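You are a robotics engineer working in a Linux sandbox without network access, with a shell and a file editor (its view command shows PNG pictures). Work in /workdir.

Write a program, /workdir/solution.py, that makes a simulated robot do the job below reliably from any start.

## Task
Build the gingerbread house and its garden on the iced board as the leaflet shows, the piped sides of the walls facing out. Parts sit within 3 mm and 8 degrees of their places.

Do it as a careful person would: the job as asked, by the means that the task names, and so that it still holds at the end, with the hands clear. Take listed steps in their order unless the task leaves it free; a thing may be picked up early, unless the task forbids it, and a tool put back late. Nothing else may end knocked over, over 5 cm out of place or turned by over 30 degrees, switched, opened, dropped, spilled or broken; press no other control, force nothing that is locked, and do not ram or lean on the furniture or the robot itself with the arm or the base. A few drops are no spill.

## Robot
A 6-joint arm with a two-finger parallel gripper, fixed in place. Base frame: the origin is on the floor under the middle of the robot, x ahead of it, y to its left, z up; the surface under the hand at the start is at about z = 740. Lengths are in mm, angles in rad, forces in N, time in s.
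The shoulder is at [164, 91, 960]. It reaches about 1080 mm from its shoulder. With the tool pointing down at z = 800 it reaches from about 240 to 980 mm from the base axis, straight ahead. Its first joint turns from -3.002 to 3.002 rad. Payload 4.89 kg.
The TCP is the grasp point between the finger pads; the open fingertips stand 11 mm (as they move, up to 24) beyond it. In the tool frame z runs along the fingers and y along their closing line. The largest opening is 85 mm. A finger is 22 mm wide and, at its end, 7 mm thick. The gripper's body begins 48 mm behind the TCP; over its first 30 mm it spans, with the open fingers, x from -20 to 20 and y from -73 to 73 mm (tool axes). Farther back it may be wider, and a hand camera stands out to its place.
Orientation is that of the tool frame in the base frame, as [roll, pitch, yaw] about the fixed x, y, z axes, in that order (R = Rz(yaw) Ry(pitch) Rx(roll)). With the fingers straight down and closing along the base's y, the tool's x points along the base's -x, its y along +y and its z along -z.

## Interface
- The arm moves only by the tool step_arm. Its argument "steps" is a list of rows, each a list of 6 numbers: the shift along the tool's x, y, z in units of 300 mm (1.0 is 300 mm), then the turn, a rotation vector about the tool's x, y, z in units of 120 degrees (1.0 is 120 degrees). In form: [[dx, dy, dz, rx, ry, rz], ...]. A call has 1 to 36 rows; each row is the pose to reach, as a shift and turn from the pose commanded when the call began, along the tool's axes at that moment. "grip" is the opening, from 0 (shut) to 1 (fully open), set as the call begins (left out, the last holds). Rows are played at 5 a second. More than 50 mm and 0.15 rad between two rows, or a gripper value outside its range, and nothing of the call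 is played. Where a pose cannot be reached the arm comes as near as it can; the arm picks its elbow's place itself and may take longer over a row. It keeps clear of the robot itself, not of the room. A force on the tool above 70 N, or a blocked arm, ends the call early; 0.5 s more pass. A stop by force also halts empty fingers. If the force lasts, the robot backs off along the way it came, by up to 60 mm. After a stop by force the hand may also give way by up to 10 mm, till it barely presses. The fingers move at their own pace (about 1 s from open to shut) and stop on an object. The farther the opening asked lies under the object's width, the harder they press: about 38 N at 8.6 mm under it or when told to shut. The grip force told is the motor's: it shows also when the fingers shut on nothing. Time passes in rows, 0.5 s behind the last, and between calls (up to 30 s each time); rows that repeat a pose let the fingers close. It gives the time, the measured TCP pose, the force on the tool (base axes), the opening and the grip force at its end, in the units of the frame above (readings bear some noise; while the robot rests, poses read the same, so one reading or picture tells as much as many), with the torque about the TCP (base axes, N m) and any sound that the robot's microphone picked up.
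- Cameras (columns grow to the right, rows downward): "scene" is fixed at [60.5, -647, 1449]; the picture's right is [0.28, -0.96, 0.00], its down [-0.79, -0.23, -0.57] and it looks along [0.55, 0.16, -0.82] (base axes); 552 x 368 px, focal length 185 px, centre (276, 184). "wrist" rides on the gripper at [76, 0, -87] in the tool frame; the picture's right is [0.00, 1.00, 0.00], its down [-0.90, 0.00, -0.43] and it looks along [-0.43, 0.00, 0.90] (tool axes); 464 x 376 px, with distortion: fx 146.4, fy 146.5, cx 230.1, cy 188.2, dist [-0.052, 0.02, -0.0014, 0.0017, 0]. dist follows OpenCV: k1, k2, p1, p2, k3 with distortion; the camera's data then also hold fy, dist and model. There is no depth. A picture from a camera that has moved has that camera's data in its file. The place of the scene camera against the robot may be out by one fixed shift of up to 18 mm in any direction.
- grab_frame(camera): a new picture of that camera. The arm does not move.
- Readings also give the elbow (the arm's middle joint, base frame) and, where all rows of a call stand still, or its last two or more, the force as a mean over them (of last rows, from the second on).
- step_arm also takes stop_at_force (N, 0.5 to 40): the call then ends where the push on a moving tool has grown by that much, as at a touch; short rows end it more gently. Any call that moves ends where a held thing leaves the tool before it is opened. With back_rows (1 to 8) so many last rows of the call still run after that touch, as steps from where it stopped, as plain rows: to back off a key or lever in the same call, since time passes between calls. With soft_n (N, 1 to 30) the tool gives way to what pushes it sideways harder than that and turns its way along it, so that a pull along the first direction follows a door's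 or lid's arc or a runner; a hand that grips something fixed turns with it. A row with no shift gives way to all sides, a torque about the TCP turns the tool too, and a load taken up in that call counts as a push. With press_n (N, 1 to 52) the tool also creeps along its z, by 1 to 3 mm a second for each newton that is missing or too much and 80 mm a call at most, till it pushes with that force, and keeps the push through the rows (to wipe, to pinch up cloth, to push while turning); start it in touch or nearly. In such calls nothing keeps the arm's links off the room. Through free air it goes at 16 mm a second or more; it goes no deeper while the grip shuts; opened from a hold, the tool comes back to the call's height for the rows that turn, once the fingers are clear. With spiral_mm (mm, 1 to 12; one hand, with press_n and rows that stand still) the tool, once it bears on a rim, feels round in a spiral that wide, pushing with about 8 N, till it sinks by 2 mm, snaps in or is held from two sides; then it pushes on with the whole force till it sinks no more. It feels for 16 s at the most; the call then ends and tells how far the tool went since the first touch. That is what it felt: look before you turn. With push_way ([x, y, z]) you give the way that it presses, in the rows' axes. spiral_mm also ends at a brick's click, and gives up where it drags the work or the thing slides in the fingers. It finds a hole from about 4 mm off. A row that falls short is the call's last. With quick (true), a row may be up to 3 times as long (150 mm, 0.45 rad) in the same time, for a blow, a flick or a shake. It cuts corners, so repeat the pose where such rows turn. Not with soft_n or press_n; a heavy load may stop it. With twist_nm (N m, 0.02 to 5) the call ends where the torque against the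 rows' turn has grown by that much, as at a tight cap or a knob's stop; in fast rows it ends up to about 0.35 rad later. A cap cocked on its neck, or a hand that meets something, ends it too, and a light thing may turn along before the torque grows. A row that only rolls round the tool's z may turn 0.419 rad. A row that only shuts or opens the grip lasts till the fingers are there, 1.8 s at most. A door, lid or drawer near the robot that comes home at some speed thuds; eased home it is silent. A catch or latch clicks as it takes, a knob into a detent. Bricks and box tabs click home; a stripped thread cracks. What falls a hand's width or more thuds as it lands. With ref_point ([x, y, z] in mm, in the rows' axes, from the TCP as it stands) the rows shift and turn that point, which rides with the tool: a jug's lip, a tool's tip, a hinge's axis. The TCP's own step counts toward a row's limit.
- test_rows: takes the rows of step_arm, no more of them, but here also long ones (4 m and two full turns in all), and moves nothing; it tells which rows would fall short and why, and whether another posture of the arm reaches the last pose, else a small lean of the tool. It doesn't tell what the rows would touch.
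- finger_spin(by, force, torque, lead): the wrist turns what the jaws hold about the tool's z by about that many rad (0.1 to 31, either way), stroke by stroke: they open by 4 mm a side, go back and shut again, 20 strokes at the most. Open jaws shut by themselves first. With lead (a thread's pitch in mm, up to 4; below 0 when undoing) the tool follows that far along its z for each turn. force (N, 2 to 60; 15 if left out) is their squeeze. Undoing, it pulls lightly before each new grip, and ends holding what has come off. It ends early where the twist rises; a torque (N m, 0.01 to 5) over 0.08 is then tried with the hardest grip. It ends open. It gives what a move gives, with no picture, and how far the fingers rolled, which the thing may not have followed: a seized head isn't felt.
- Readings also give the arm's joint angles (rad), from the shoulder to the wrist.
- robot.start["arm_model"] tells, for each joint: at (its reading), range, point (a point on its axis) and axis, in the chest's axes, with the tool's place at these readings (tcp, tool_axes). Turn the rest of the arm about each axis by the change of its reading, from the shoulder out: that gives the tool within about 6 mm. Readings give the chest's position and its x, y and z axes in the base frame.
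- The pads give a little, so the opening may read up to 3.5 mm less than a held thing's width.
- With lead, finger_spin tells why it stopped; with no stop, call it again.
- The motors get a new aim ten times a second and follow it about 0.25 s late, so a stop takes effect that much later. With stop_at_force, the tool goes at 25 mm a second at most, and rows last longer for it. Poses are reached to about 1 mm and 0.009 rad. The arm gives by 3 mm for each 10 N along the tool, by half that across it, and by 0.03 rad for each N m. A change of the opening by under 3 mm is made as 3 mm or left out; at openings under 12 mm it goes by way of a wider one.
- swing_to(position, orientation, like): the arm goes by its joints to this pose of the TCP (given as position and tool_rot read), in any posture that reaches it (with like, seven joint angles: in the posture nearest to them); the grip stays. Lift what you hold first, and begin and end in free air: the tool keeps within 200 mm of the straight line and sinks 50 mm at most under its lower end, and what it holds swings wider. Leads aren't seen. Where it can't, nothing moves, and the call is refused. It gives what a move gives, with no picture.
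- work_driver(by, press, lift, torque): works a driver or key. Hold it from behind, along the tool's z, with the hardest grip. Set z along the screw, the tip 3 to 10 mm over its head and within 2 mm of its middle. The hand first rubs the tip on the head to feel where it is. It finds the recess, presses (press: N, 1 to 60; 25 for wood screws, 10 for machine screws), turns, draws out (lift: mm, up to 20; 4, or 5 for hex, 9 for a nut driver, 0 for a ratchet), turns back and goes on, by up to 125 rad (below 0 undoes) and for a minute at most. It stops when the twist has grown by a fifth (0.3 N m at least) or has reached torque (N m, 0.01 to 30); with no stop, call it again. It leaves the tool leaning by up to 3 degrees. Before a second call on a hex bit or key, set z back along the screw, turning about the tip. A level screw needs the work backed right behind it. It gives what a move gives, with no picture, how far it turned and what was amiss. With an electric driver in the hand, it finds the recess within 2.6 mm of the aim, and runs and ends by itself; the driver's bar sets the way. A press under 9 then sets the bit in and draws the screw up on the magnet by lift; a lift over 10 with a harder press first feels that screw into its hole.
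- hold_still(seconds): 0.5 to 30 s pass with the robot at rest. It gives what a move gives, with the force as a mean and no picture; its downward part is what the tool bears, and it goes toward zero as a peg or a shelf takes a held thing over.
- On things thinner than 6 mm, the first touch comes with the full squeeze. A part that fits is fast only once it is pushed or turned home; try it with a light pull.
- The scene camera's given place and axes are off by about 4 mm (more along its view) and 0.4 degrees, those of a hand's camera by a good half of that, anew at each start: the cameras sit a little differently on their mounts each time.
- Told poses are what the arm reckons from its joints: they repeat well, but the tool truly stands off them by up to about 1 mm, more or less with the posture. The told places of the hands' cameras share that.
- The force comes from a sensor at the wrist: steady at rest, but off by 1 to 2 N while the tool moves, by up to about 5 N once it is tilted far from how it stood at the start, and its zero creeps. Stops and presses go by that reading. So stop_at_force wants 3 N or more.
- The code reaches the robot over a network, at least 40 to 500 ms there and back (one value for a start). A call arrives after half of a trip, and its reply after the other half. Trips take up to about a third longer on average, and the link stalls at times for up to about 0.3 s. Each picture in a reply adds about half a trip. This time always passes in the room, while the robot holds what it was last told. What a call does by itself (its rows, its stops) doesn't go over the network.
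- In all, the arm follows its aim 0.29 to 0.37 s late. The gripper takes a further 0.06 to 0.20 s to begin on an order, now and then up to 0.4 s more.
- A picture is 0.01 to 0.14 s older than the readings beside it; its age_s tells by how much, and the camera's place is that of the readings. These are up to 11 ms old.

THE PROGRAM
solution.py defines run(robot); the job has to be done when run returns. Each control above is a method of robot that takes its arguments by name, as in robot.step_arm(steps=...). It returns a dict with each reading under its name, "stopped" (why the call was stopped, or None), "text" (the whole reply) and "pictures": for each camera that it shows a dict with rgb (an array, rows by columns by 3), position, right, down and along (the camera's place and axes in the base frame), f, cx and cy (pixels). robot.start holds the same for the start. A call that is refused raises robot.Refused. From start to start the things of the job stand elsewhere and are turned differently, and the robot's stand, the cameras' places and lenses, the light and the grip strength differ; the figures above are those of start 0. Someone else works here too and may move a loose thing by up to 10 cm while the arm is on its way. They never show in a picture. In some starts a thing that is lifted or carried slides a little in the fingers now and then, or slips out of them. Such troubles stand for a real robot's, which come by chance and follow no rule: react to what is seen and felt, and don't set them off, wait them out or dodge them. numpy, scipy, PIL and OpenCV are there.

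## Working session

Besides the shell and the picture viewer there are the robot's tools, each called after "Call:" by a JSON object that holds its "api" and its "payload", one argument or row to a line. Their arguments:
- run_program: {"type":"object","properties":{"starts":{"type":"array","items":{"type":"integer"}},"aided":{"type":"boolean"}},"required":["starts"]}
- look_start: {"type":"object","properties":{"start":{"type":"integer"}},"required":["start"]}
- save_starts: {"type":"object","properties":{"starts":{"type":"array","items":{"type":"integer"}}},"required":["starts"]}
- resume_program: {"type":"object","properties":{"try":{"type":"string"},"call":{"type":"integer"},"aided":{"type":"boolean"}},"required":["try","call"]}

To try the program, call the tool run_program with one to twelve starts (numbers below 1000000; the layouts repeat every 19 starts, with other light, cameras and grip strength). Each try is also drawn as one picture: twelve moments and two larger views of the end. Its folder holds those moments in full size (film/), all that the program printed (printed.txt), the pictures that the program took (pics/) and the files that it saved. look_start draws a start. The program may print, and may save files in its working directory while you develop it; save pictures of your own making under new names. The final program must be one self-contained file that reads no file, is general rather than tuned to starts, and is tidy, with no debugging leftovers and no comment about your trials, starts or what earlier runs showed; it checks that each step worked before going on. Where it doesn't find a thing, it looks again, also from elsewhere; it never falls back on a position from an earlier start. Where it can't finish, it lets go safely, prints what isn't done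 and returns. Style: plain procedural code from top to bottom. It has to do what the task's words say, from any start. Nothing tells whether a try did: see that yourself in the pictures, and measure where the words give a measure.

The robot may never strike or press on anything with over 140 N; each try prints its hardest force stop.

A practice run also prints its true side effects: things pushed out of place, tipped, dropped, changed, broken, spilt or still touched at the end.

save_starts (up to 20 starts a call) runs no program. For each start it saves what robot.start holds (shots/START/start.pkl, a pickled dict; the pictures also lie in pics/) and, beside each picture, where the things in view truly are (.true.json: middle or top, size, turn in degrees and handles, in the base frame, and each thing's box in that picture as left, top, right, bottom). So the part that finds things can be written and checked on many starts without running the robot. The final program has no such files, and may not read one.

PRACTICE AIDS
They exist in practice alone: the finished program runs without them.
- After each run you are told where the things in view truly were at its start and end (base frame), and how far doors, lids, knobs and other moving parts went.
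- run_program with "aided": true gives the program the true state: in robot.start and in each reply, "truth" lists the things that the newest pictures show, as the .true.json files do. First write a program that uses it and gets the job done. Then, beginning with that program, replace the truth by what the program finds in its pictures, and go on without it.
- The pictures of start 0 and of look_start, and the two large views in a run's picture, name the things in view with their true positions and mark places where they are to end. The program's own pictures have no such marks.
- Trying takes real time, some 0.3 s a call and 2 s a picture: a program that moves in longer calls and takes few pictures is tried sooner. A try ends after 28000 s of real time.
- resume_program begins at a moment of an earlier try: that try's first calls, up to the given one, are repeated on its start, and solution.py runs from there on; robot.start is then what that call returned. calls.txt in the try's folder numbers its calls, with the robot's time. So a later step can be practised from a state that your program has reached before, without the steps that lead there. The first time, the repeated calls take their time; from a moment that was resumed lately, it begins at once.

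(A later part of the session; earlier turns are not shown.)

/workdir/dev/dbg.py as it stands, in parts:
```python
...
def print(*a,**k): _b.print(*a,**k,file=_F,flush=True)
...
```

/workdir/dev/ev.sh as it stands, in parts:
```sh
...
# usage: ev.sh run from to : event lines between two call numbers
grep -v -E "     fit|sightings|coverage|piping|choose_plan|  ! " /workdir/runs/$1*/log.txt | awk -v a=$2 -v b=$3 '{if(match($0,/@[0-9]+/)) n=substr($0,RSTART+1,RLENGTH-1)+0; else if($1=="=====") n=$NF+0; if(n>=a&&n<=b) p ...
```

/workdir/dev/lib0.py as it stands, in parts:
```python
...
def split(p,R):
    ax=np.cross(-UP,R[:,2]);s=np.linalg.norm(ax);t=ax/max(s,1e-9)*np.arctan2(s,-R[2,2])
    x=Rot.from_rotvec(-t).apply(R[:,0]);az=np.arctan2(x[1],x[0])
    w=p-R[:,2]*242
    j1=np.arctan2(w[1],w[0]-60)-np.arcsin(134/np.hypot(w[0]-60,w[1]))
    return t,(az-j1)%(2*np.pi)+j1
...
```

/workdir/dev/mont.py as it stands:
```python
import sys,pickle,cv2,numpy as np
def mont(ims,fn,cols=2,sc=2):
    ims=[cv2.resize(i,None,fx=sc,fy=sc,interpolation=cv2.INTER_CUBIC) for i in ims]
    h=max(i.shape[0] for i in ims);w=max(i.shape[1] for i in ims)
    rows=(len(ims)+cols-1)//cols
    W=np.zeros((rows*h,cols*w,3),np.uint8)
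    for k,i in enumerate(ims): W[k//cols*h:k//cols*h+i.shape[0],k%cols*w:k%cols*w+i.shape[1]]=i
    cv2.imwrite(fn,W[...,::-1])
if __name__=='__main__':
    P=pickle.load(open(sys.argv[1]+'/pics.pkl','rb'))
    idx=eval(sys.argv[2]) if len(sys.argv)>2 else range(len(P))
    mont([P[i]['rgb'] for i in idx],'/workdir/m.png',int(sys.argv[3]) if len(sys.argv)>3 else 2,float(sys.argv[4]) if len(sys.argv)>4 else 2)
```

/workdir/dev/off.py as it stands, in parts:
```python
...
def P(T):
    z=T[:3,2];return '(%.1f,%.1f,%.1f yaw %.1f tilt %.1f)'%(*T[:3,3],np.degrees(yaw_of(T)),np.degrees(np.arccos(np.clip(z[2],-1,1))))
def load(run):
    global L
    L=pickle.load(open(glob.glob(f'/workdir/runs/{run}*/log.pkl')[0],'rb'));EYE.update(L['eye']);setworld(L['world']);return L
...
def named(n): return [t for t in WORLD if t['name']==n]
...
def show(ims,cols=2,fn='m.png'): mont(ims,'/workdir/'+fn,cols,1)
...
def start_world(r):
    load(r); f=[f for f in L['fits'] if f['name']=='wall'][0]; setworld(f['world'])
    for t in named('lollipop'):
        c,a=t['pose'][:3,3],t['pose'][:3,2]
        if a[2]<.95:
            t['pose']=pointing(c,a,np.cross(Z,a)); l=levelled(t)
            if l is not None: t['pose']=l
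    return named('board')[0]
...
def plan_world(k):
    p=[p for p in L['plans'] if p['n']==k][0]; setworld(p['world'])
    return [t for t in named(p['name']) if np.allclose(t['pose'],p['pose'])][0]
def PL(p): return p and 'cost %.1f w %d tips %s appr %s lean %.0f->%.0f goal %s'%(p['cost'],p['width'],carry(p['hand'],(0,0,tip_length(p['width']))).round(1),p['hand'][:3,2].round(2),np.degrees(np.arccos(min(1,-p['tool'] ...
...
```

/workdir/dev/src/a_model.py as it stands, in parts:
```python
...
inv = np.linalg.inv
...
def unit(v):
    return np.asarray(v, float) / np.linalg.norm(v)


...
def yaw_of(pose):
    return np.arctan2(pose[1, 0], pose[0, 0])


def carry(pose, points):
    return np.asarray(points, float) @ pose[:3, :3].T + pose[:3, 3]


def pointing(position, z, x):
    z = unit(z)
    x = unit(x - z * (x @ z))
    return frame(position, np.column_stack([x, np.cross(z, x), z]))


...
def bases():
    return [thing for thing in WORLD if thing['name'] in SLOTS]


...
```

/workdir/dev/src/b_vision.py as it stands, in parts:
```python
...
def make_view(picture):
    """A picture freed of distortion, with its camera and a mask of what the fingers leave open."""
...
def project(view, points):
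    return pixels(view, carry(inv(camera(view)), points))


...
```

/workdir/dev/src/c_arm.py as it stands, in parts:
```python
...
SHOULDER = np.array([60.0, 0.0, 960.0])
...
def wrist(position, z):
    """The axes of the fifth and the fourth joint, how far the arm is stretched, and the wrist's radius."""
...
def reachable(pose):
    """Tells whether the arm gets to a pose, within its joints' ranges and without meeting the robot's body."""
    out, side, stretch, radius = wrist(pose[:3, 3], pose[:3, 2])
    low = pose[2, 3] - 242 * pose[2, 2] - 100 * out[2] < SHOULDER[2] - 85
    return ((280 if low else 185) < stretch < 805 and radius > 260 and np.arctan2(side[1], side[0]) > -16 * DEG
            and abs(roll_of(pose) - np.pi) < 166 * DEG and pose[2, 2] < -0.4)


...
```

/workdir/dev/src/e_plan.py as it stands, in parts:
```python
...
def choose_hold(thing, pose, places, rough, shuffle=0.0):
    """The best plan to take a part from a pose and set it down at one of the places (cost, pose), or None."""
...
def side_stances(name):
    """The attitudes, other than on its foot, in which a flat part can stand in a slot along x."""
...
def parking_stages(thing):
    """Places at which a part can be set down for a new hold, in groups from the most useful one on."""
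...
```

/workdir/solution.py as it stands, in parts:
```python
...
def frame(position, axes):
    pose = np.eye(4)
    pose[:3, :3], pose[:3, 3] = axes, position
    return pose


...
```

```bash
cd /workdir && cat dev/x_flat.py dev/lg.sh; cat dev/dbg.py | head -120; grep -n "fence" runs/039_start274/log.txt | cut -c1-200 | head -50
```

```text
# ======== practice only: lays each kind of plate flat on the board and has it recovered into a rack
def build_all(robot, done):
    board = survey(robot); R=np.random.default_rng()
    for step in KINDS:
        name, place, gates = LEAFLET[step]
        print('=====',name,_n())
        try:
            thing = choose_part(robot, name, board['pose'] @ place, done, 0)
            goal = board['pose'] @ at(R.uniform(-30,30), R.uniform(-30,10), 75, R.uniform(0,7)) @ turned(X, 40*DEG)
            plan = choose_hold(thing, thing['pose'], [(0, goal @ at(yaw=k*np.pi)) for k in (0,1)] + [(0, at(*goal[:3,3]) @ at(yaw=2.5) @ at(*-goal[:3,3]) @ goal)], 0)
            take(robot, thing, plan); thing['base']=None
            move(robot, raised(plan['tool'], 16), step=8, rest=0)
            travel(robot, raised(plan['goal'] @ inv(ARM['grip']),-25))
            set_fingers(robot, 20)
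        except Dropped:
            seek_dropped(robot)
        misses=0
        for _ in range(9):
            mine=[t for t in WORLD if t['name']==name and not in_rack(t)]
            if not mine: _ev('OK-'+name[:4]); break
            thing=mine[0]
            try:
                plan, last = choose_plan(thing, board['pose'] @ place, misses)
                if not plan: drag(robot, thing)
                elif not transfer(robot, thing, plan, gates_at(name, plan['goal'])): misses+=1
                locate(robot, thing)
            except Dropped:
                seek_dropped(robot)
        else:
            _ev('FAIL-'+name[:4]); return
KINDS=[2,11,0,13,18,7,9,14]
#!/bin/bash
# usage: lg.sh run [pattern]: condensed log
grep -v "     fit" /workdir/runs/$1*/log.txt | grep -v -E "piping|sightings" | cut -c1-200 | awk '/=====/{printf "\n"} {printf "%s |",$0}' | sed 's/  */ /g; s/coverage@[0-9]*: [a-z ]*/c/g; s/ | c0/ 0/g;s/opening //g;s/ yaw / /g;s/ tilt /\//g' | if [ -n "$2" ]; then grep -E "$2"; else sed 's/plan@[0-9]* cost \([0-9.]*\) w \([0-9]*\)[^|]*|/plan \1 w\2|/g'; fi | cut -c1-${3:-900}


# ======== development wrapper
import pickle as _pk, time as _tm, traceback as _tb, builtins as _b
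_LOG={'calls':[],'fits':[],'plans':[],'marks':[]}
_EV=[]
np.set_printoptions(precision=2,suppress=True,linewidth=170)
_F=open('log.txt','w')
def print(*a,**k): _b.print(*a,**k,file=_F,flush=True)
def _p(T):
    z=T[:3,2];return '(%.1f,%.1f,%.1f yaw %.1f tilt %.1f)'%(*T[:3,3],np.degrees(yaw_of(T)),np.degrees(np.arccos(np.clip(z[2],-1,1))))
def _w(): return [(t['name'],t['pose'],t['base'] and t['base']['name']) for t in WORLD]
def _n(): return _LOG.get('n',0)
class _Rec:
    def __init__(s,r): s.r=r;s.start=r.start;s.Refused=r.Refused;s.n=0
    def __getattr__(s,k):
        def f(**kw):
            r=getattr(s.r,k)(**kw);s.n+=1
            q={a:b for a,b in r.items() if a!='pictures'}
            if r.get('pictures'):
                q['pictures']={c:{**p,'rgb':cv2.imencode('.png',p['rgb'])[1]} for c,p in r['pictures'].items()}
                for p in r['pictures'].values(): p['n']=s.n
            _LOG['calls'].append((k,kw,q,ARM.get('aim'),_w() if r.get('pictures') else None));_LOG['n']=s.n
            h=[l for l in r['text'].split('\n') if 'heard' in l]
            if h or (r.get('stopped') and 'changed by as much' not in r['stopped']): print('  !',s.n,(r['stopped'] or '')[:70],h)
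            return r
        return f
_mv=make_view
def make_view(p):
    v=_mv(p);v['n']=p.get('n',0);return v
_rf=refine
def refine(thing,views,sigma,edges=None,*a,**k):
    p0=thing['pose'];r=_rf(thing,views,sigma,edges,*a,**k);d=difference(p0,thing['pose'])
    print('     fit',thing['name'],[v['n'] for v in views],'share %.2f'%r,'d',np.r_[d[:3],np.degrees(d[3:])].round(1),_p(thing['pose']))
    _LOG['fits'].append(dict(name=thing['name'],views=[v['n'] for v in views],before=p0,pose=thing['pose'],share=r,eye=dict(EYE),world=_w()))
    return r
def _wrap(name,after,before=None):
    f=globals()[name]
    def g(*a,**k):
        if before: before(*a)
        t=_tm.process_time();r=f(*a,**k);s=after(r,*a)
        if s: print('  %s@%d:'%(name,_n()),s,'cpu %.0f'%(_tm.process_time()-t) if _tm.process_time()-t>4 else '')
        return r
    globals()[name]=g
def _ev(s): _EV.append(s);return s
def _pl(r,thing): 
    _LOG['plans'].append(dict(name=thing['name'],pose=thing['pose'],plan=r,world=_w(),n=_n()))
    return 'cost %.1f w %.0f tool %s -> %s goal %s'%(r['cost'],r['width'],_p(r['tool']),_p(r['goal']@r['hand']),_p(r['goal']))
_wrap('coverage',lambda r,t,v:'%s %.2f'%(t['name'],r))
_wrap('piping',lambda r,t,v,s:'%d %.3f'%(s,r))
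_wrap('sightings',lambda r,n,v,*a:'%s %s'%(n,[_p(p) for p in r[:4]]))
_wrap('examine',lambda r,ro,n,g:'%s %s %s'%(n,r and _p(r['pose']),r and r['base'] and r['base']['name']))
_wrap('seek',lambda r,ro,n,s:_ev('seek-'+n[:4]+('' if r else '-NONE')))
_wrap('confirm',lambda r,ro,t:None if r else _ev('unconf-'+t['name'][:4]))
_wrap('choose_plan',lambda r,t,*a:None if r[1] else _ev('det-'+t['name'][:4]) if r[0] else (_LOG['plans'].append(dict(name=t['name'],pose=t['pose'],plan=None,world=_w(),n=_n())),_ev('NOPLAN-'+t['name'][:4]))[1])
_wrap('drag',lambda r,ro,t:_ev('drag-'+t['name'][:4]+('' if r else '-NONE')))
_wrap('choose_drag',lambda r,t:r and '%s %s'%(_p(r[0]),r[1]))
_wrap('straighten',lambda r,*a:_ev('str'))
_wrap('transfer',lambda r,*a:None,lambda ro,t,p,g:print('  plan@%d'%_n(),_pl(p,t),g))
_wrap('take',lambda r,ro,t,p:'opening %.1f force %.1f'%(ARM['opening'],ARM['squeeze']) if r else _ev('miss-'+t['name'][:4]))
_wrap('sink',lambda r,ro,t,p:'%.1f xy %s'%(r,(ARM['pose'][:2,3]-t[:2,3]).round(1)))
_wrap('slide_in_fingers',lambda r,*a:'%.1f'%r)
_wrap('spiral',lambda r,*a:'ok' if r is not None else _ev('nospiral-'+ARM['held']['name'][:4]))
_wrap('peck',lambda r,ro,t,*a:'ok %s'%(r[:2,3]-t[:2,3]) if r is not None else _ev('nopeck-'+ARM['held']['name'][:4]))
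_wrap('seek_dropped',lambda r,*a:None,lambda ro:print('  ',_ev('DROP-'+ARM['held']['name'][:4]),_p(ARM['pose'])))
_wrap('search_base',lambda r,b,*a:(_ev('rebase') if len(WORLD)>21 else '')+' %s %s'%(b['name'],r))
_wrap('put_aside',lambda r,ro,t:_ev('aside-'+t['name'][:4]))
_wrap('review',lambda r,*a:_ev('amiss%s'%r) if r else 'none')
_wrap('build',lambda r,ro,b,k,d,*a:'done %s'%np.round(np.array(pose_gap(LEAFLET[k][0],d[k]['pose'],b['pose']@LEAFLET[k][1]))*(1,57.3),1) if r else _ev('FAIL-'+LEAFLET[k][0][:4]),lambda ro,b,k,*a:print('=====',LEAFLET[k][0],_n()))
_run=run
def run(robot):
    t0=_tm.time();rec=_Rec(robot)
    _LOG['start']=robot.start
    try: _run(rec)
    except Exception: print(_tb.format_exc());_ev('EXCEPTION')
    _LOG['world']=_w();_LOG['eye']=EYE
    _pk.dump(_LOG,open('log.pkl','wb'))
    print('EVENTS',' '.join(_EV))
    _b.print(' '.join(_EV)[-300:],'|',open('log.txt').read().split('\n')[-3][:100])
    _b.print('calls',rec.n,'real %.0f'%(_tm.time()-t0),'cpu %.0f'%_tm.process_time())
598:===== fence 473
600:     fit fence [475, 477] share 0.79 d [ 0.3  0.   0.1 -0.1  0.  -0.1] (106.3,-637.2,744.1 yaw -137.3 tilt 0.1)
601:  coverage@477: fence 0.80 
602:  coverage@479: fence 0.72 
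605:  sightings@489: fence ['(447.1,-369.8,757.6 yaw -23.2 tilt 82.7)'] 
606:  sightings@493: fence ['(447.7,-369.1,759.1 yaw -22.8 tilt 80.0)'] 
607:     fit fence [491, 493] share 0.80 d [-0.1  5.5 -0.3  6.   0.6  0.6] (447.5,-368.9,763.0 yaw -22.6 tilt 88.7)
608:     fit fence [491, 493] share 0.77 d [-0.  0.  0. -0.  0.  0.] (447.5,-368.9,763.0 yaw -22.6 tilt 90.0)
609:  coverage@493: fence 0.79 
610:     fit fence [491, 493] share 0.26 d [-0.6  1.3  1.8 -6.8  0.9  0.8] (433.6,-402.9,763.5 yaw 157.7 tilt 90.5)
611:     fit fence [491, 493] share 0.27 d [ 0.1 -0.  -0.1 -0.  -0.   0. ] (433.5,-403.0,763.0 yaw 157.7 tilt 90.0)
612:  coverage@493: fence 0.69 
613:     fit fence [491, 493] share 0.80 d [-0.3  3.9  0.5  8.6  0.2  0.6] (447.5,-368.9,763.0 yaw -22.6 tilt 88.6)
614:     fit fence [491, 493] share 0.77 d [-0.  0.  0. -0.  0.  0.] (447.5,-368.9,763.0 yaw -22.6 tilt 90.0)
615:  coverage@493: fence 0.79 
616:     fit fence [491, 493] share 0.31 d [ -0.1  -1.3   3.4 -10.6   0.4  -0.2] (434.5,-400.8,763.8 yaw 157.6 tilt 89.4)
617:     fit fence [491, 493] share 0.31 d [ 0.1 -0.   0.3  0.   0.4  0. ] (434.5,-400.5,763.0 yaw 157.9 tilt 90.0)
618:  coverage@493: fence 0.73 
619:  sightings@497: fence ['(447.5,-368.7,762.9 yaw 157.5 tilt 88.4)'] 
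620:     fit fence [491, 493, 495, 497] share 0.85 d [ 0.2  0.3  0.2 -0.9 -0.1 -0.2] (447.6,-369.1,763.3 yaw -22.6 tilt 89.1)
621:     fit fence [491, 493, 495, 497] share 0.84 d [-0.1  0.  -0.  -0.   0.  -0. ] (447.5,-369.1,763.0 yaw -22.6 tilt 90.0)
622:  coverage@497: fence 0.78 
623:     fit fence [491, 493, 495, 497] share 0.30 d [-0.2  0.   1.  -1.9 -0.1  0.3] (433.4,-403.2,763.0 yaw 157.3 tilt 88.1)
624:     fit fence [491, 493, 495, 497] share 0.28 d [ 0.  -0.   0.1  0.   0.2  0. ] (433.4,-403.1,763.0 yaw 157.5 tilt 90.0)
625:  coverage@497: fence 0.70 
626:     fit fence [491, 493, 495, 497] share 0.85 d [-0.3 -0.4  0.3 -0.7  0.1 -1.3] (447.6,-369.1,763.3 yaw 157.4 tilt 89.1)
627:     fit fence [491, 493, 495, 497] share 0.84 d [ 0.1 -0.  -0.   0.  -0.  -0. ] (447.5,-369.1,763.0 yaw 157.4 tilt 90.0)
628:  coverage@497: fence 0.78 
629:     fit fence [491, 493, 495, 497] share 0.29 d [0.3 0.8 0.8 3.  0.1 1.4] (433.4,-403.2,763.1 yaw -22.6 tilt 88.6)
630:     fit fence [491, 493, 495, 497] share 0.27 d [-0.1  0.   0.1 -0.  -0.1  0. ] (433.4,-403.1,763.0 yaw -22.5 tilt 90.0)
631:  coverage@497: fence 0.70 
632:  examine@497: fence (447.5,-369.1,763.0 yaw 157.4 tilt 90.0) None cpu 7
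636:  coverage@499: fence 0.71 
637:     fit fence [501] share 0.72 d [-0.6 -0.7  0.3 -0.2 -0.2 -0.1] (448.0,-369.6,763.7 yaw 157.6 tilt 90.2)
639:     fit fence [505] share 0.69 d [-0.8  0.8  0.5  0.6  0.3  0.7] (638.8,53.8,800.7 yaw 128.1 tilt 89.5)
642:  sightings@513: fence ['(638.9,54.5,757.7 yaw -52.2 tilt 90.3)'] 
643:     fit fence [511, 513] share 0.74 d [-0.1 -0.3  0.   1.2  0.1  0.2] (639.2,54.6,757.3 yaw 127.9 tilt 88.8)
644:     fit fence [511, 513] share 0.73 d [ 0.   0.   0.1  0.   0.  -0. ] (639.1,54.6,757.0 yaw 127.8 tilt 90.0)
645:  coverage@513: fence 0.80 
646:     fit fence [511, 513] share 0.28 d [-0.7 -1.5  2.6 -0.5  0.2 -5.7] (610.8,33.5,758.5 yaw -52.3 tilt 90.5)
647:  coverage@513: fence 0.73 
648:     fit fence [511, 513] share 0.76 d [ 0.1 -0.4 -0.2 -1.4  0.1  0.4] (639.2,54.6,757.3 yaw -52.1 tilt 88.9)
649:     fit fence [511, 513] share 0.73 d [-0.   0.   0.1 -0.  -0.  -0. ] (639.1,54.6,757.0 yaw -52.2 tilt 90.0)
650:  coverage@513: fence 0.80 
651:     fit fence [511, 513] share 0.27 d [ 0.5  0.8  3.1  0.3 -0.2 -5.2] (611.0,33.5,758.4 yaw 127.5 tilt 90.0)
652:  coverage@513: fence 0.73 
653:  sightings@517: fence ['(638.9,54.6,756.8 yaw 128.5 tilt 87.7)'] 
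654:     fit fence [511, 513, 515, 517] share 0.73 d [ 0.1  0.4  0.  -1.1  0.   0.3] (639.2,54.5,757.4 yaw -52.1 tilt 88.9)
655:     fit fence [511, 513, 515, 517] share 0.68 d [-0.  0.  0.  0.  0.  0.] (639.1,54.5,757.0 yaw -52.1 tilt 90.0)
656:  coverage@517: fence 0.80 
```

```bash
cd /workdir && sed -n 598,2000p runs/039_start274/log.txt | grep -E "plan@|sink|take@|peck|examine|!" | cut -c1-260 | head -40
cat > /tmp/a.py <<'E'
exec(open('dev/off.py').read())
load('039_start274'); t=plan_world(517)
for b in bases(): print(b['name'],P(b['pose']))
print(P(t['pose']))
st=parking_stages(t); print([len(s) for s in st])
print([np.round(np.degrees(np.arctan2(a[0,2],a[0,0]))) for a in side_stances('fence')])
for r in (1,2):
  for s in st: print(r,PL(choose_hold(t,t['pose'],s,r)))
for c,p in st[1]: 
    if abs(c)<4: print(round(c,1),P(p),end='; ')
E
python /tmp/a.py
```

```text
  take@481: opening 6.1 force 20.7 
  examine@497: fence (447.5,-369.1,763.0 yaw 157.4 tilt 90.0) None cpu 7
  choose_plan@497: det-fenc cpu 5
  plan@497 cost 10.4 w 38 tool (418.1,-377.4,784.1 yaw 157.4 tilt 180.0) -> (609.2,62.2,778.1 yaw 128.0 tilt 180.0) goal (639.0,55.0,757.0 yaw 128.0 tilt 90.0) []
  take@502: opening 37.2 force 10.4 
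  sink@507: -0.9 xy [ 0.3 -0.5] 
  examine@517: fence (639.1,54.5,757.0 yaw 127.9 tilt 90.0) None cpu 7
  choose_plan@517: det-fenc cpu 4
  plan@517 cost 6.0 w 38 tool (609.4,61.7,778.1 yaw 127.9 tilt 180.0) -> (609.4,61.9,778.1 yaw 127.9 tilt 180.0) goal (639.1,54.7,757.0 yaw 127.9 tilt 90.0) []
  take@522: opening 37.2 force 10.8 
  sink@527: -0.5 xy [ 0. -0.] 
  examine@537: fence (638.9,55.0,757.0 yaw 127.9 tilt 90.0) None cpu 7
  choose_plan@537: det-fenc cpu 4
  plan@537 cost 6.0 w 38 tool (609.1,62.2,778.1 yaw 127.9 tilt 180.0) -> (609.3,62.1,778.1 yaw 128.0 tilt 180.0) goal (639.1,54.8,757.0 yaw 128.0 tilt 90.0) []
  take@542: opening 37.2 force 10.2 
  sink@547: -0.5 xy [-0.1 -0.1] 
  examine@557: fence (638.5,55.4,757.0 yaw -51.9 tilt 90.0) None cpu 7
  choose_plan@557: det-fenc cpu 5
  plan@557 cost 6.0 w 38 tool (608.7,62.6,778.1 yaw 128.1 tilt 180.0) -> (609.3,62.1,778.1 yaw 128.0 tilt 180.0) goal (639.0,54.8,757.0 yaw -52.0 tilt 90.0) []
  take@562: opening 37.6 force 10.1 
  sink@567: -0.6 xy [-0.1 -0.3] 
  examine@577: fence (638.7,55.7,757.0 yaw -52.2 tilt 90.0) None cpu 7
  choose_plan@577: det-fenc cpu 5
  plan@577 cost 6.0 w 38 tool (609.0,63.1,778.1 yaw 127.8 tilt 180.0) -> (609.1,62.0,778.1 yaw 128.0 tilt 180.0) goal (638.8,54.8,757.0 yaw -52.0 tilt 90.0) []
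  take@582: opening 37.2 force 10.2 
  sink@587: -0.0 xy [ 0.2 -0.1] 
  examine@597: fence (638.6,55.3,757.0 yaw -52.3 tilt 90.0) None cpu 7
  choose_plan@597: det-fenc cpu 5
  plan@597 cost 6.0 w 38 tool (608.9,62.6,778.1 yaw 127.7 tilt 180.0) -> (609.1,62.1,778.1 yaw 128.0 tilt 180.0) goal (638.9,54.8,757.0 yaw -52.0 tilt 90.0) []
  take@602: opening 37.2 force 10.8 
  sink@607: -0.4 xy [-0.  -0.3] 
  examine@617: fence (638.5,54.7,757.0 yaw 127.4 tilt 90.0) None cpu 7
  choose_plan@617: det-fenc cpu 4
  plan@617 cost 6.0 w 38 tool (608.8,62.3,778.1 yaw 127.4 tilt 180.0) -> (609.1,62.0,778.1 yaw 128.0 tilt 180.0) goal (638.9,54.8,757.0 yaw 128.0 tilt 90.0) []
  take@622: opening 37.2 force 10.2 
  sink@627: -0.7 xy [ 0.3 -0.3] 
  examine@637: fence (638.9,55.1,757.0 yaw 128.0 tilt 90.0) None cpu 7
  choose_plan@637: det-fenc cpu 5
  plan@637 cost 6.0 w 38 tool (609.1,62.3,778.1 yaw 128.0 tilt 180.0) -> (609.2,62.0,778.1 yaw 127.9 tilt 180.0) goal (638.9,54.8,757.0 yaw 127.9 tilt 90.0) []
  take@642: opening 37.6 force 10.7 
board (438.8,-403.2,740.0 yaw -138.1 tilt 0.0)
grey rack (154.2,-592.8,740.0 yaw -137.2 tilt 0.0)
blue rack (644.4,-125.1,740.0 yaw -142.1 tilt 0.0)
(639.1,54.5,757.0 yaw 127.9 tilt 90.0)
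[2, 6, 24]
[np.float64(90.0), np.float64(180.0), np.float64(-90.0)]
1 None
1 cost 12.8 w 38 tips [12.1  4.9 19. ] appr [-0.71  0.71  0.  ] lean 45->45 goal (120.4,-624.1,784.0 yaw -33.4 tilt 90.0)
1 cost 6.0 w 38 tips [24.   1.8 19. ] appr [0. 1. 0.] lean 0->0 goal (639.1,54.7,757.0 yaw 127.9 tilt 90.0)
2 None
2 cost 12.8 w 38 tips [12.1  4.9 19. ] appr [-0.71  0.71  0.  ] lean 45->45 goal (120.4,-624.1,784.0 yaw -33.4 tilt 90.0)
2 cost 6.0 w 38 tips [24.   1.8 19. ] appr [0. 1. 0.] lean 0->0 goal (639.1,54.7,757.0 yaw 127.9 tilt 90.0)
3.4 (120.4,-624.1,784.0 yaw 146.6 tilt 90.0); 3.6 (92.6,-649.9,784.0 yaw 146.6 tilt 90.0); 3.6 (92.6,-649.9,784.0 yaw -33.4 tilt 90.0); 3.4 (120.4,-624.1,784.0 yaw -33.4 tilt 90.0); 
```

```bash
cd /workdir && for r in 039_start267 039_start274; do echo $r; grep -E "=====|plan@|sink|take@|peck|examine|!|drag|DROP" runs/$r/log.txt | sed 's/ yaw / /g;s/ tilt /\//g;s/  */ /g; s/tool ([^)]*\/\([0-9.]*\)) -> ([^)]*\/\([0-9.]*\))/\1>\2/; s/ xy \[[^]]*\]//; s/sink@[0-9]*: /s/; s/cpu [0-9]*//' | awk '/=====|plan@/{printf "\n"} {printf "%s |",$0}' | cut -c1-330 | head -28; done
```

```text
039_start267
 examine@27: roof (64.3,-649.3,754.0 -160.9/0.0) None  | examine@31: roof (679.3,-130.1,754.0 -20.3/0.0) None  | examine@35: lollipop (226.4,-472.7,748.9 -118.8/80.2) None  | examine@39: lollipop (471.7,-218.7,748.9 174.2/80.2) None  | examine@47: chimney (526.8,-284.7,771.5 93.2/0.0) None  |
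===== window gable 47 | take@55: opening 5.6 force 20.1  | DROP-wind (508.3,-446.9,851.4 134.4/140.1) | examine@71: window gable (492.7,-460.0,763.0 -46.4/90.0) None  |
 choose_plan@71: det-wind  |
 plan@71 cost 9.0 w 64 180.0>180.0 goal (582.1,-144.0,757.0 130.9/90.0) [] | take@77: opening 60.8 force 12.8  | s-0.3  | examine@94: window gable (583.0,-143.7,758.0 132.1/88.2) None  |
 choose_plan@94: det-wind  |
 plan@94 cost 17.3 w 54 134.8>130.3 goal (199.2,-846.4,794.1 -138.9/74.3) [10.0] | take@100: opening 50.4 force 11.2  | s3.7  | examine@120: window gable (216.1,-864.3,757.0 119.2/90.0) None  |
 choose_plan@120: det-wind  |
 plan@120 cost 8.3 w 64 180.0>180.0 goal (581.3,-144.3,757.0 -48.8/90.0) [] | take@126: opening 60.8 force 11.7  | s-0.7  | examine@144: window gable (582.3,-144.2,757.7 -47.6/88.2) None  |
 choose_plan@144: det-wind  |
 plan@144 cost 17.3 w 54 134.8>130.3 goal (199.1,-845.5,794.1 41.1/74.3) [10.0] | take@150: opening 50.4 force 13.1  | s-0.8  | examine@167: window gable (196.9,-848.5,795.4 -136.9/73.8) None  |
 choose_plan@167: det-wind  |
 plan@167 cost 12.0 w 6 136.2>150.0 goal (229.2,-820.0,744.0 41.2/0.0) [10.0] | take@171: opening 5.6 force 21.0  | s-0.1  | examine@189: window gable (228.5,-821.8,744.2 40.5/0.3) grey rack  |
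===== pointed tree 189 | take@197: opening 5.6 force 19.9  | DROP-poin (440.4,-508.5,843.2 -28.5/140.0) | examine@214: pointed tree (451.0,-492.4,763.0 146.2/90.0) None  |
 choose_plan@214: det-poin  |
 plan@214 cost 9.8 w 35 180.0>180.0 goal (193.6,-559.1,757.0 -49.1/90.0) [] | take@219: opening 34.0 force 10.4  | s0.4  | examine@238: pointed tree (192.1,-559.8,757.0 131.7/90.0) None  |
 choose_plan@238: det-poin  |
 plan@238 cost 17.5 w 35 128.0>142.0 goal (289.5,-687.9,744.0 41.1/0.0) [10.0] | take@243: opening 34.0 force 10.8  | s4.9  | examine@261: pointed tree (288.0,-683.8,756.0 41.0/61.8) None  |
 choose_plan@261: det-poin  |
 plan@261 cost 20.5 w 35 156.2>142.0 goal (289.9,-685.4,744.0 41.3/0.0) [10.0] | take@266: opening 34.0 force 11.1  | s4.9  | examine@288: pointed tree (288.3,-684.7,754.0 -139.0/59.7) None  |
 choose_plan@288: det-poin  |
 plan@288 cost 7.8 w 35 149.7>180.0 goal (192.5,-558.1,757.0 -48.8/90.0) [] | take@297: miss-poin  | examine@306: pointed tree (288.0,-684.4,755.2 40.4/62.2) None  |
 choose_plan@306: det-poin  |
 plan@306 cost 8.3 w 35 152.2>180.0 goal (192.5,-558.1,757.0 131.2/90.0) [] | take@314: miss-poin  | examine@322: pointed tree (288.6,-684.7,752.9 40.9/58.5) None  |
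 choose_plan@322: det-poin  |
 plan@322 cost 10.6 w 35 176.5>145.0 goal (192.5,-558.1,757.0 131.2/90.0) [] | take@327: opening 34.0 force 10.2  | s0.4  | examine@347: pointed tree (192.2,-561.4,757.0 -48.9/90.0) None  |
 choose_plan@347: det-poin  |
 plan@347 cost 19.3 w 35 128.0>142.0 goal (291.2,-688.5,744.0 -139.0/0.0) [10.0] | take@352: opening 34.0 force 11.8  | s4.0  | examine@374: pointed tree (286.0,-682.0,758.4 -139.3/66.3) None  |
 choose_plan@374: det-poin  |
039_start274
 examine@27: roof (57.1,-516.5,754.0 55.1/0.0) None  | examine@31: roof (584.7,-38.3,754.0 -3.6/0.0) None  | examine@35: lollipop (509.7,-89.8,785.0 -0.0/1.6) None  | examine@39: lollipop (141.6,-454.5,785.0 0.0/0.5) None  | examine@43: chimney (683.0,-307.8,751.0 143.6/90.0) None  |
===== window gable 43 | take@51: opening 5.5 force 20.4  | DROP-wind (431.9,-356.2,850.6 143.1/140.1) | examine@67: window gable (421.4,-370.2,763.0 143.0/90.0) None  |
 choose_plan@67: det-wind  |
 plan@67 cost 11.1 w 64 180.0>180.0 goal (656.3,69.7,757.0 -51.9/90.0) [] | take@73: opening 60.8 force 12.7  | s0.3  | examine@91: window gable (657.0,69.0,757.0 -50.5/90.0) None  |
 choose_plan@91: det-wind  |
 plan@91 cost 18.2 w 54 128.0>136.2 goal (224.6,-684.4,794.1 -137.4/74.3) [10.0] | take@97: opening 50.7 force 11.3  | s8.4  | peck@121: ok [ 1.54 -2.25]  | s-0.5  | examine@132: window gable (222.1,-687.5,795.3 -136.7/73.7) None  |
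 choose_plan@132: det-wind  |
 plan@132 cost 11.7 w 6 136.3>150.0 goal (195.7,-711.9,744.0 -137.2/0.0) [10.0] | ! 133 stopped in row 23: the arm was blocked (forearm on something outside); [] | ! 134 stopped in row 2: the arm was blocked (forearm on something outside); [] | ! 135 stopped in row 3: the arm was blocked (forearm on something outside); [] | take
 choose_plan@144: det-wind  |
 plan@144 cost 12.2 w 6 151.4>135.0 goal (195.7,-711.9,744.0 -137.2/0.0) [10.0] | take@148: opening 5.5 force 20.3  | s1.0  | examine@164: window gable (195.8,-711.7,744.1 42.7/0.1) grey rack  |
===== pointed tree 164 | take@172: opening 5.5 force 20.2  | DROP-poin (491.4,-402.4,842.2 -92.3/139.8) | examine@188: pointed tree (471.5,-406.6,763.0 -95.0/90.0) None  |
 choose_plan@188: det-poin  |
 plan@188 cost 9.9 w 35 180.0>180.0 goal (654.3,17.5,757.0 -51.8/90.0) [] | take@193: opening 34.0 force 9.6  | s-1.6  | examine@211: pointed tree (653.6,17.4,757.0 -52.2/90.0) None  |
 choose_plan@211: det-poin  |
 plan@211 cost 19.4 w 35 128.0>142.0 goal (253.4,-575.6,744.0 -137.3/0.0) [10.0] | take@216: opening 34.4 force 9.5  | s6.8  | peck@260: nopeck-poin  | s-0.4  | examine@278: pointed tree (656.4,18.5,757.0 -51.9/90.0) None  |
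 choose_plan@278: det-poin  |
 plan@278 cost 22.9 w 35 128.0>142.0 goal (252.9,-575.0,744.0 43.0/0.0) [10.0] | take@283: opening 34.0 force 8.8  | s-0.1  | examine@300: pointed tree (253.4,-575.8,744.0 43.1/0.3) grey rack  |
===== wall 300 | take@308: opening 6.1 force 20.8  | DROP-wall (392.5,-404.2,832.5 79.1/140.3) | examine@324: wall (415.6,-409.0,763.0 79.7/90.0) None  |
 choose_plan@324: det-wall  |
 plan@324 cost 10.5 w 66 180.0>180.0 goal (462.2,-93.0,757.0 -141.9/90.0) [] | take@329: opening 65.2 force 8.6  | s-1.1  | examine@344: wall (453.7,-100.3,770.0 -141.5/90.0) None  |
 choose_plan@344: det-wall  |
 plan@344 cost 9.0 w 66 156.3>142.0 goal (127.0,-693.1,800.0 146.5/90.0) [10.0] | take@349: opening 65.2 force 8.3  | s-0.1  | examine@364: wall (126.2,-693.7,800.9 -109.3/90.1) None  |
 choose_plan@364: det-wall  |
 plan@364 cost 13.7 w 6 134.9>135.0 goal (150.9,-671.2,744.0 42.7/0.0) [10.0] | take@368: opening 6.1 force 20.4  | ! 370 stopped in row 18: the arm was blocked (forearm on something outside); [] | ! 371 stopped in row 2: the arm was blocked (forearm on something outside); [] | ! 372 stopped in row 2: the arm was blocked (forear
 choose_plan@387: det-wall  |
 plan@387 cost 14.1 w 6 134.8>135.0 goal (151.9,-670.2,744.0 -137.1/0.0) [10.0] | take@391: opening 6.1 force 20.3  | s-0.1  | examine@408: wall (151.3,-671.0,744.2 42.6/0.2) grey rack  |
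===== snowman 408 | take@416: opening 5.5 force 20.9  | DROP-snow (382.9,-391.2,830.0 60.7/140.2) | examine@432: snowman (401.4,-402.4,763.8 -166.2/90.2) None  |
 choose_plan@432: det-snow  |
```

```bash
cd /workdir && cat > /tmp/a.py <<'E'
exec(open('dev/off.py').read())
load('039_start274')
for n in (133,134,135,136,370,371,372):
    k,kw,q,aim,w=L['calls'][n-1]
    if k!='step_arm': continue
    T=frame(q['position'],Rotation.from_euler('xyz',q['tool_rot']).as_matrix())
    out,side,st,rad=wrist(T[:3,3],T[:3,2])
    c=T[:3,3]-242*T[:3,2]
    print(n,P(T),'reach',reachable(T),'stretch %.0f rad %.0f'%(st,rad),'wristc',c,'w1',c-100*out-134*side,'elbow',q['elbow'],'F',q['force'],q['stopped'])
    print(q['joint_angles'] if 'joint_angles' in q else list(q))
E
python /tmp/a.py; diff <(grep -A6 "^def reachable" solution.py) <(grep -A6 "^def reachable" dev/src/c_arm.py); ls runs/039_start274; grep -l "blocked" runs/0[2-3]*/log.txt
```

```text
133 (166.2,-726.9,914.6 yaw 75.7 tilt 143.0) reach True stretch 755 rad 825 wristc [  58.24 -824.89 1107.75] w1 [ -59.77 -717.97 1158.72] elbow [11.0, -337.0, 1213.8] F [-2.0, 0.5, 0.7] stopped in row 23: the arm was blocked (forearm on something outside); the commanded pose is now the measured one
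['stopped', 'text', 'time_s', 'position', 'tool_rot', 'force', 'torque', 'opening', 'finger_force', 'joint angles', 'elbow', "joints allow a turn about the tool's z of", 'the forearm leant on something, up to 32 N', 'chest position', 'chest axes', 'stops so far', 'stopped in row 23', 'truth']
134 (174.7,-718.6,915.1 yaw 75.7 tilt 142.8) reach True stretch 747 rad 817 wristc [  66.6  -817.15 1107.89] w1 [ -52.34 -711.26 1158.85] elbow [15.0, -331.0, 1223.1] F [-2.2, 0.0, 0.3] stopped in row 2: the arm was blocked (forearm on something outside); the commanded pose is now the measured one
['stopped', 'text', 'time_s', 'position', 'tool_rot', 'force', 'torque', 'opening', 'finger_force', 'joint angles', 'elbow', "joints allow a turn about the tool's z of", 'the forearm leant on something, up to 51 N', 'chest position', 'chest axes', 'hardest press of base, trunk or arm so far', 'stops so far', 'stopped in row 2', 'truth']
135 (179.3,-716.1,913.3 yaw 69.4 tilt 141.6) reach True stretch 748 rad 818 wristc [  68.46 -817.78 1102.87] w1 [ -50.89 -713.21 1155.56] elbow [15.0, -332.1, 1221.1] F [-2.1, 0.0, 0.9] stopped in row 3: the arm was blocked (forearm on something outside); the commanded pose is now the measured one
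['stopped', 'text', 'time_s', 'position', 'tool_rot', 'force', 'torque', 'opening', 'finger_force', 'joint angles', 'elbow', "joints allow a turn about the tool's z of", 'the forearm leant on something, up to 31 N', 'chest position', 'chest axes', 'hardest press of base, trunk or arm so far', 'stops so far', 'stopped in row 3', 'truth']
136 (181.3,-727.9,943.6 yaw 69.4 tilt 141.6) reach True stretch 767 rad 829 wristc [  70.52 -829.4  1133.31] w1 [ -49.29 -725.25 1185.76] elbow [15.9, -339.0, 1212.0] F [-2.1, -0.2, 0.2] None
['stopped', 'text', 'time_s', 'position', 'tool_rot', 'force', 'torque', 'opening', 'finger_force', 'joint angles', 'elbow', "joints allow a turn about the tool's z of", 'chest position', 'chest axes', 'hardest press of base, trunk or arm so far', 'stops so far', 'truth']
370 (129.8,-691.5,884.7 yaw 43.8 tilt 141.3) reach True stretch 720 rad 795 wristc [  18.37 -794.04 1073.46] w1 [ -94.   -683.15 1128.53] elbow [-4.2, -317.0, 1235.0] F [-1.8, 0.2, 0.7] stopped in row 18: the arm was blocked (forearm on something outside); the commanded pose is now the measured one
['stopped', 'text', 'time_s', 'position', 'tool_rot', 'force', 'torque', 'opening', 'finger_force', 'joint angles', 'elbow', "joints allow a turn about the tool's z of", 'the forearm leant on something, up to 69 N', 'chest position', 'chest axes', 'hardest press of base, trunk or arm so far', 'stops so far', 'stopped in row 18', 'truth']
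371 (130.6,-691.3,885.7 yaw 43.7 tilt 141.2) reach True stretch 721 rad 795 wristc [  19.49 -794.45 1074.32] w1 [ -93.06 -683.83 1129.54] elbow [-4.2, -318.1, 1235.0] F [-2.5, 0.1, 0.7] stopped in row 2: the arm was blocked (forearm on something outside); the commanded pose is now the measured one
['stopped', 'text', 'time_s', 'position', 'tool_rot', 'force', 'torque', 'opening', 'finger_force', 'joint angles', 'elbow', "joints allow a turn about the tool's z of", 'the forearm leant on something, up to 62 N', 'chest position', 'chest axes', 'hardest press of base, trunk or arm so far', 'stops so far', 'stopped in row 2', 'truth']
372 (139.6,-683.0,885.0 yaw 43.7 tilt 140.8) reach True stretch 714 rad 788 wristc [  27.81 -787.35 1072.56] w1 [ -85.73 -677.94 1128.17] elbow [-0.0, -312.0, 1241.9] F [-2.3, 0.0, 0.7] stopped in row 2: the arm was blocked (forearm on something outside); the commanded pose is now the measured one
['stopped', 'text', 'time_s', 'position', 'tool_rot', 'force', 'torque', 'opening', 'finger_force', 'joint angles', 'elbow', "joints allow a turn about the tool's z of", 'the forearm leant on something, up to 63 N', 'chest position', 'chest axes', 'hardest press of base, trunk or arm so far', 'stops so far', 'stopped in row 2', 'truth']
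calls.txt
film
film.png
log.pkl
log.txt
pics
printed.txt
solution.py
runs/022_start231/log.txt
runs/022_start233/log.txt
runs/022_start234/log.txt
runs/022_start235/log.txt
runs/022_start241/log.txt
runs/037_start271/log.txt
runs/039_start274/log.txt
```

```bash
cd /workdir && cat > /tmp/a.py <<'E'
exec(open('dev/off.py').read())
for r in ['039_start274','037_start271','039_start267','022_start231','022_start233','022_start234','022_start235','022_start241']:
    load(r); p=L['start']['pictures']['scene']; print(r,np.round(p['position']),np.round(p['along'],2))
    for i,c in enumerate(L['calls'],1):
        q=c[2]
        if 'blocked' in (q.get('stopped') or ''): print('   ',i,q['position'],q['elbow'],q['stopped'][:80]); break
E
python /tmp/a.py; grep -i -E "lean|side effect|press" runs/039_start274/printed.txt | head; ls runs/039_start274/film
```

```text
039_start274 [ 399. -641. 1449.] [-0.07  0.46 -0.89]
    133 [166.2, -726.9, 914.6] [11.0, -337.0, 1213.8] stopped in row 23: the arm was blocked (forearm on something outside); the comma
037_start271 [ 229. -648. 1448.] [ 0.47  0.08 -0.88]
    256 [178.4, -696.1, 870.1] [-21.9, -363.0, 1164.8] stopped in row 16: the arm was blocked; the commanded pose is now the measured o
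039_start267 [  58. -503. 1287.] [ 0.4  -0.14 -0.91]
022_start231 [ 399. -648. 1286.] [-0.05  0.13 -0.99]
022_start233 [ 221. -645. 1446.] [ 0.06  0.27 -0.96]
022_start234 [  58. -496. 1288.] [ 0.43  0.21 -0.88]
022_start235 [ 394. -647. 1289.] [-0.32  0.14 -0.94]
022_start241 [  53. -643. 1287.] [ 0.14  0.37 -0.92]
00_0s.png
01_56s.png
02_137s.png
03_205s.png
04_291s.png
05_421s.png
06_591s.png
07_813s.png
08_1155s.png
09_1372s.png
10_1620s.png
11_1840s.png
```

View /workdir/runs/039_start274/film.png

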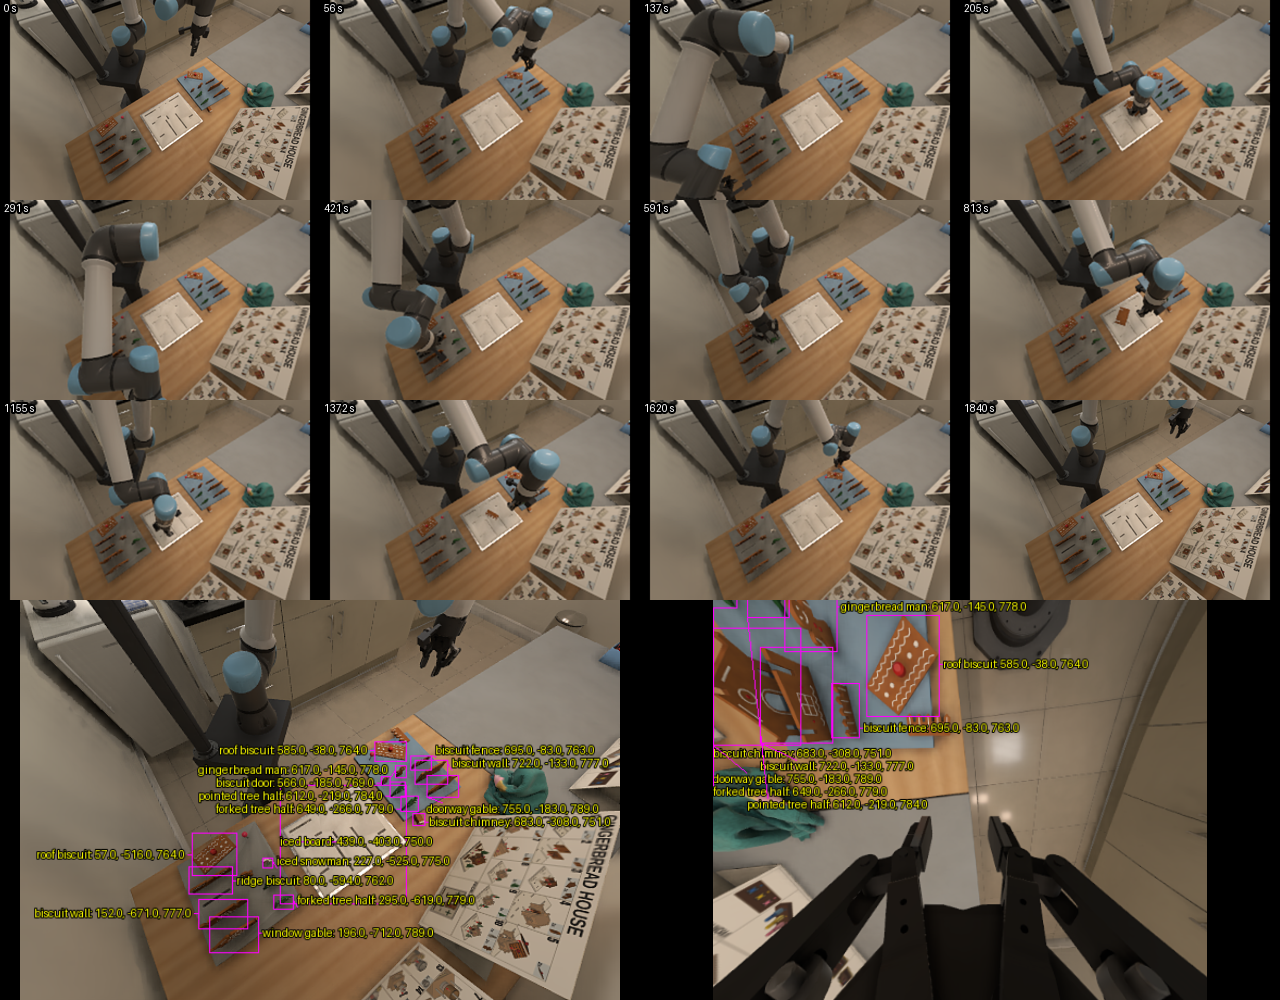

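```bash
cd /workdir && python - <<'E'
import sys; sys.path.insert(0,'dev')
from PIL import Image
import numpy as np
from mont import mont
ims=[np.array(Image.open(f'runs/039_start274/film/{n}').convert('RGB')) for n in ('00_0s.png','05_421s.png')]
print(ims[0].shape)
import glob,pickle
for s in (0,1,3,6):
    f=glob.glob(f'shots/{s}/pics/*scene.png')
    if f: ims.append(np.array(Image.open(f[0]).convert('RGB')))
mont(ims,'m.png',2,1)
E
ls shots | tr '\n' ' '
```

```text
(400, 640, 3)
0 1 10 11 12 13 14 15 16 17 18 2 3 4 5 6 7 8 9 
```

View /workdir/m.png

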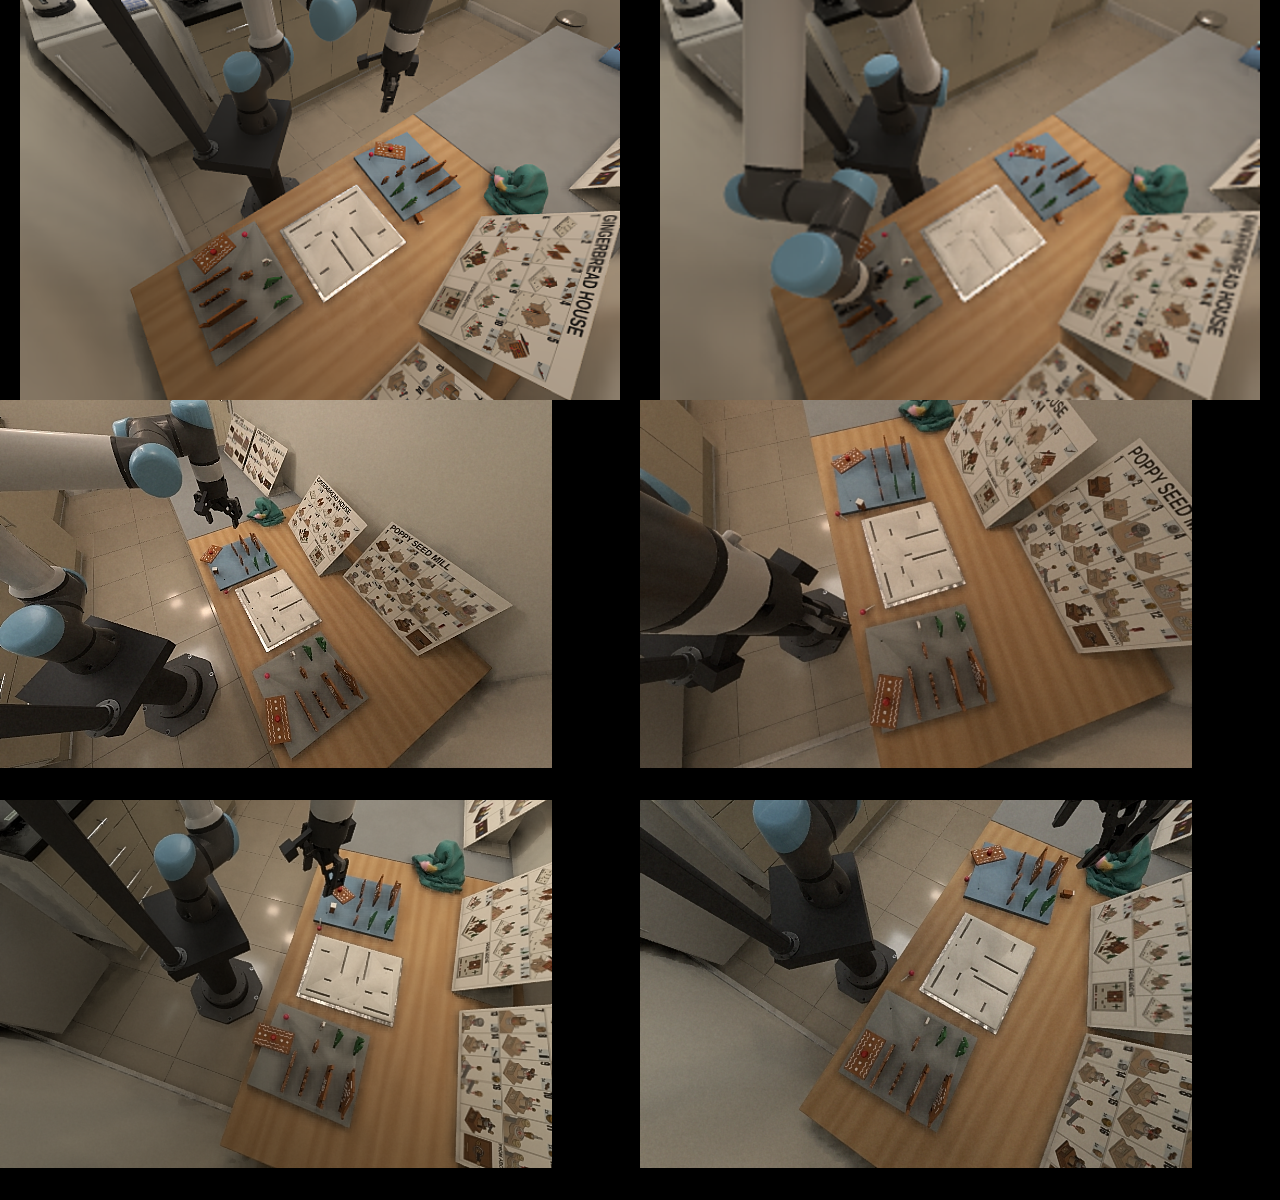

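```bash
cd /workdir && cat > /tmp/a.py <<'E'
exec(open('dev/off.py').read())
ims=[]
for s in range(19):
    st=pickle.load(open(f'shots/{s}/start.pkl','rb')); tr=json.load(open(glob.glob(f'shots/{s}/pics/*scene*.true.json')[0]))
    tr=tr if isinstance(tr,list) else tr.get('things',tr)
    v=make_view(st['pictures']['scene'])
    runs=[r for r in sorted(glob.glob('runs/0[2-3]*_start*')) if int(r.split('start')[1])%19==s and os.path.exists(r+'/log.pkl')]
    try: start_world(runs[-1][5:])
    except Exception as e: print(s,'no run',e); continue
    g,b,bd=(named(n)[0]['pose'][:3,3] for n in ('grey rack','blue rack','board'))
    ax=unit(g-b); T=pointing((g+b)/2*(1,1,0),Z,ax)
    x,y=np.meshgrid(np.arange(300,900,2.),np.arange(-250,700,2.))
    m=project(v,carry(T,np.stack([x,y,x*0+740],-1))).astype(np.float32)
    im=np.clip(cv2.remap(v['rgb'],m,None,cv2.INTER_LINEAR),0,255).astype(np.uint8)
    f=im.astype(float); wood=(f[...,0]>1.6*f[...,2])&(f[...,0]>40)
    ends=[(yy,300+2*np.where(wood[(yy+250)//2])[0].max()) for yy in (-120,-20,80,180,280) if wood[(yy+250)//2].any()]
    print(s,'half %.0f'%(np.linalg.norm(g-b)/2),'board',carry(inv(T),bd)[:2].round(),'axis %.0f'%np.degrees(yaw_of(T)),'robot',carry(inv(T),SHOULDER)[:2].round(),[int(e[1]) for e in ends])
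    ims.append(cv2.resize(im,None,fx=.5,fy=.5))
show(ims,10)
E
python /tmp/a.py
```

```text
0 no run list index out of range
1 no run list index out of range
2 half 340 board [ 8. 32.] axis -138 robot [ -79. -677.] [574, 612, 608, 604, 602]
3 half 310 board [ 3. 49.] axis -138 robot [ -44. -547.] [602, 604, 566, 528, 490]
4 half 345 board [26. 40.] axis -135 robot [  10. -543.] [616, 618, 616, 616, 504]
5 no run list index out of range
6 no run list index out of range
7 half 320 board [-14.  77.] axis -132 robot [-147. -556.] [470, 608, 616, 620, 624]
8 half 340 board [ 3. 59.] axis -136 robot [  -2. -494.] [524, 588, 614, 624, 620]
9 half 311 board [-17.  90.] axis -135 robot [ -14. -667.] [542, 636, 622, 630, 638]
10 half 310 board [ -3. 149.] axis -135 robot [  34. -599.] [594, 596, 598, 600, 600]
11 half 329 board [-5. 50.] axis -134 robot [  18. -559.] [580, 556, 338]
12 no run list index out of range
13 half 320 board [ 5. 61.] axis -136 robot [   2. -533.] [612, 612, 602, 564, 528]
14 no run list index out of range
15 no run list index out of range
16 half 330 board [-37.   9.] axis -137 robot [  33. -546.] [594, 594, 592, 502]
17 no run list index out of range
18 no run list index out of range
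```

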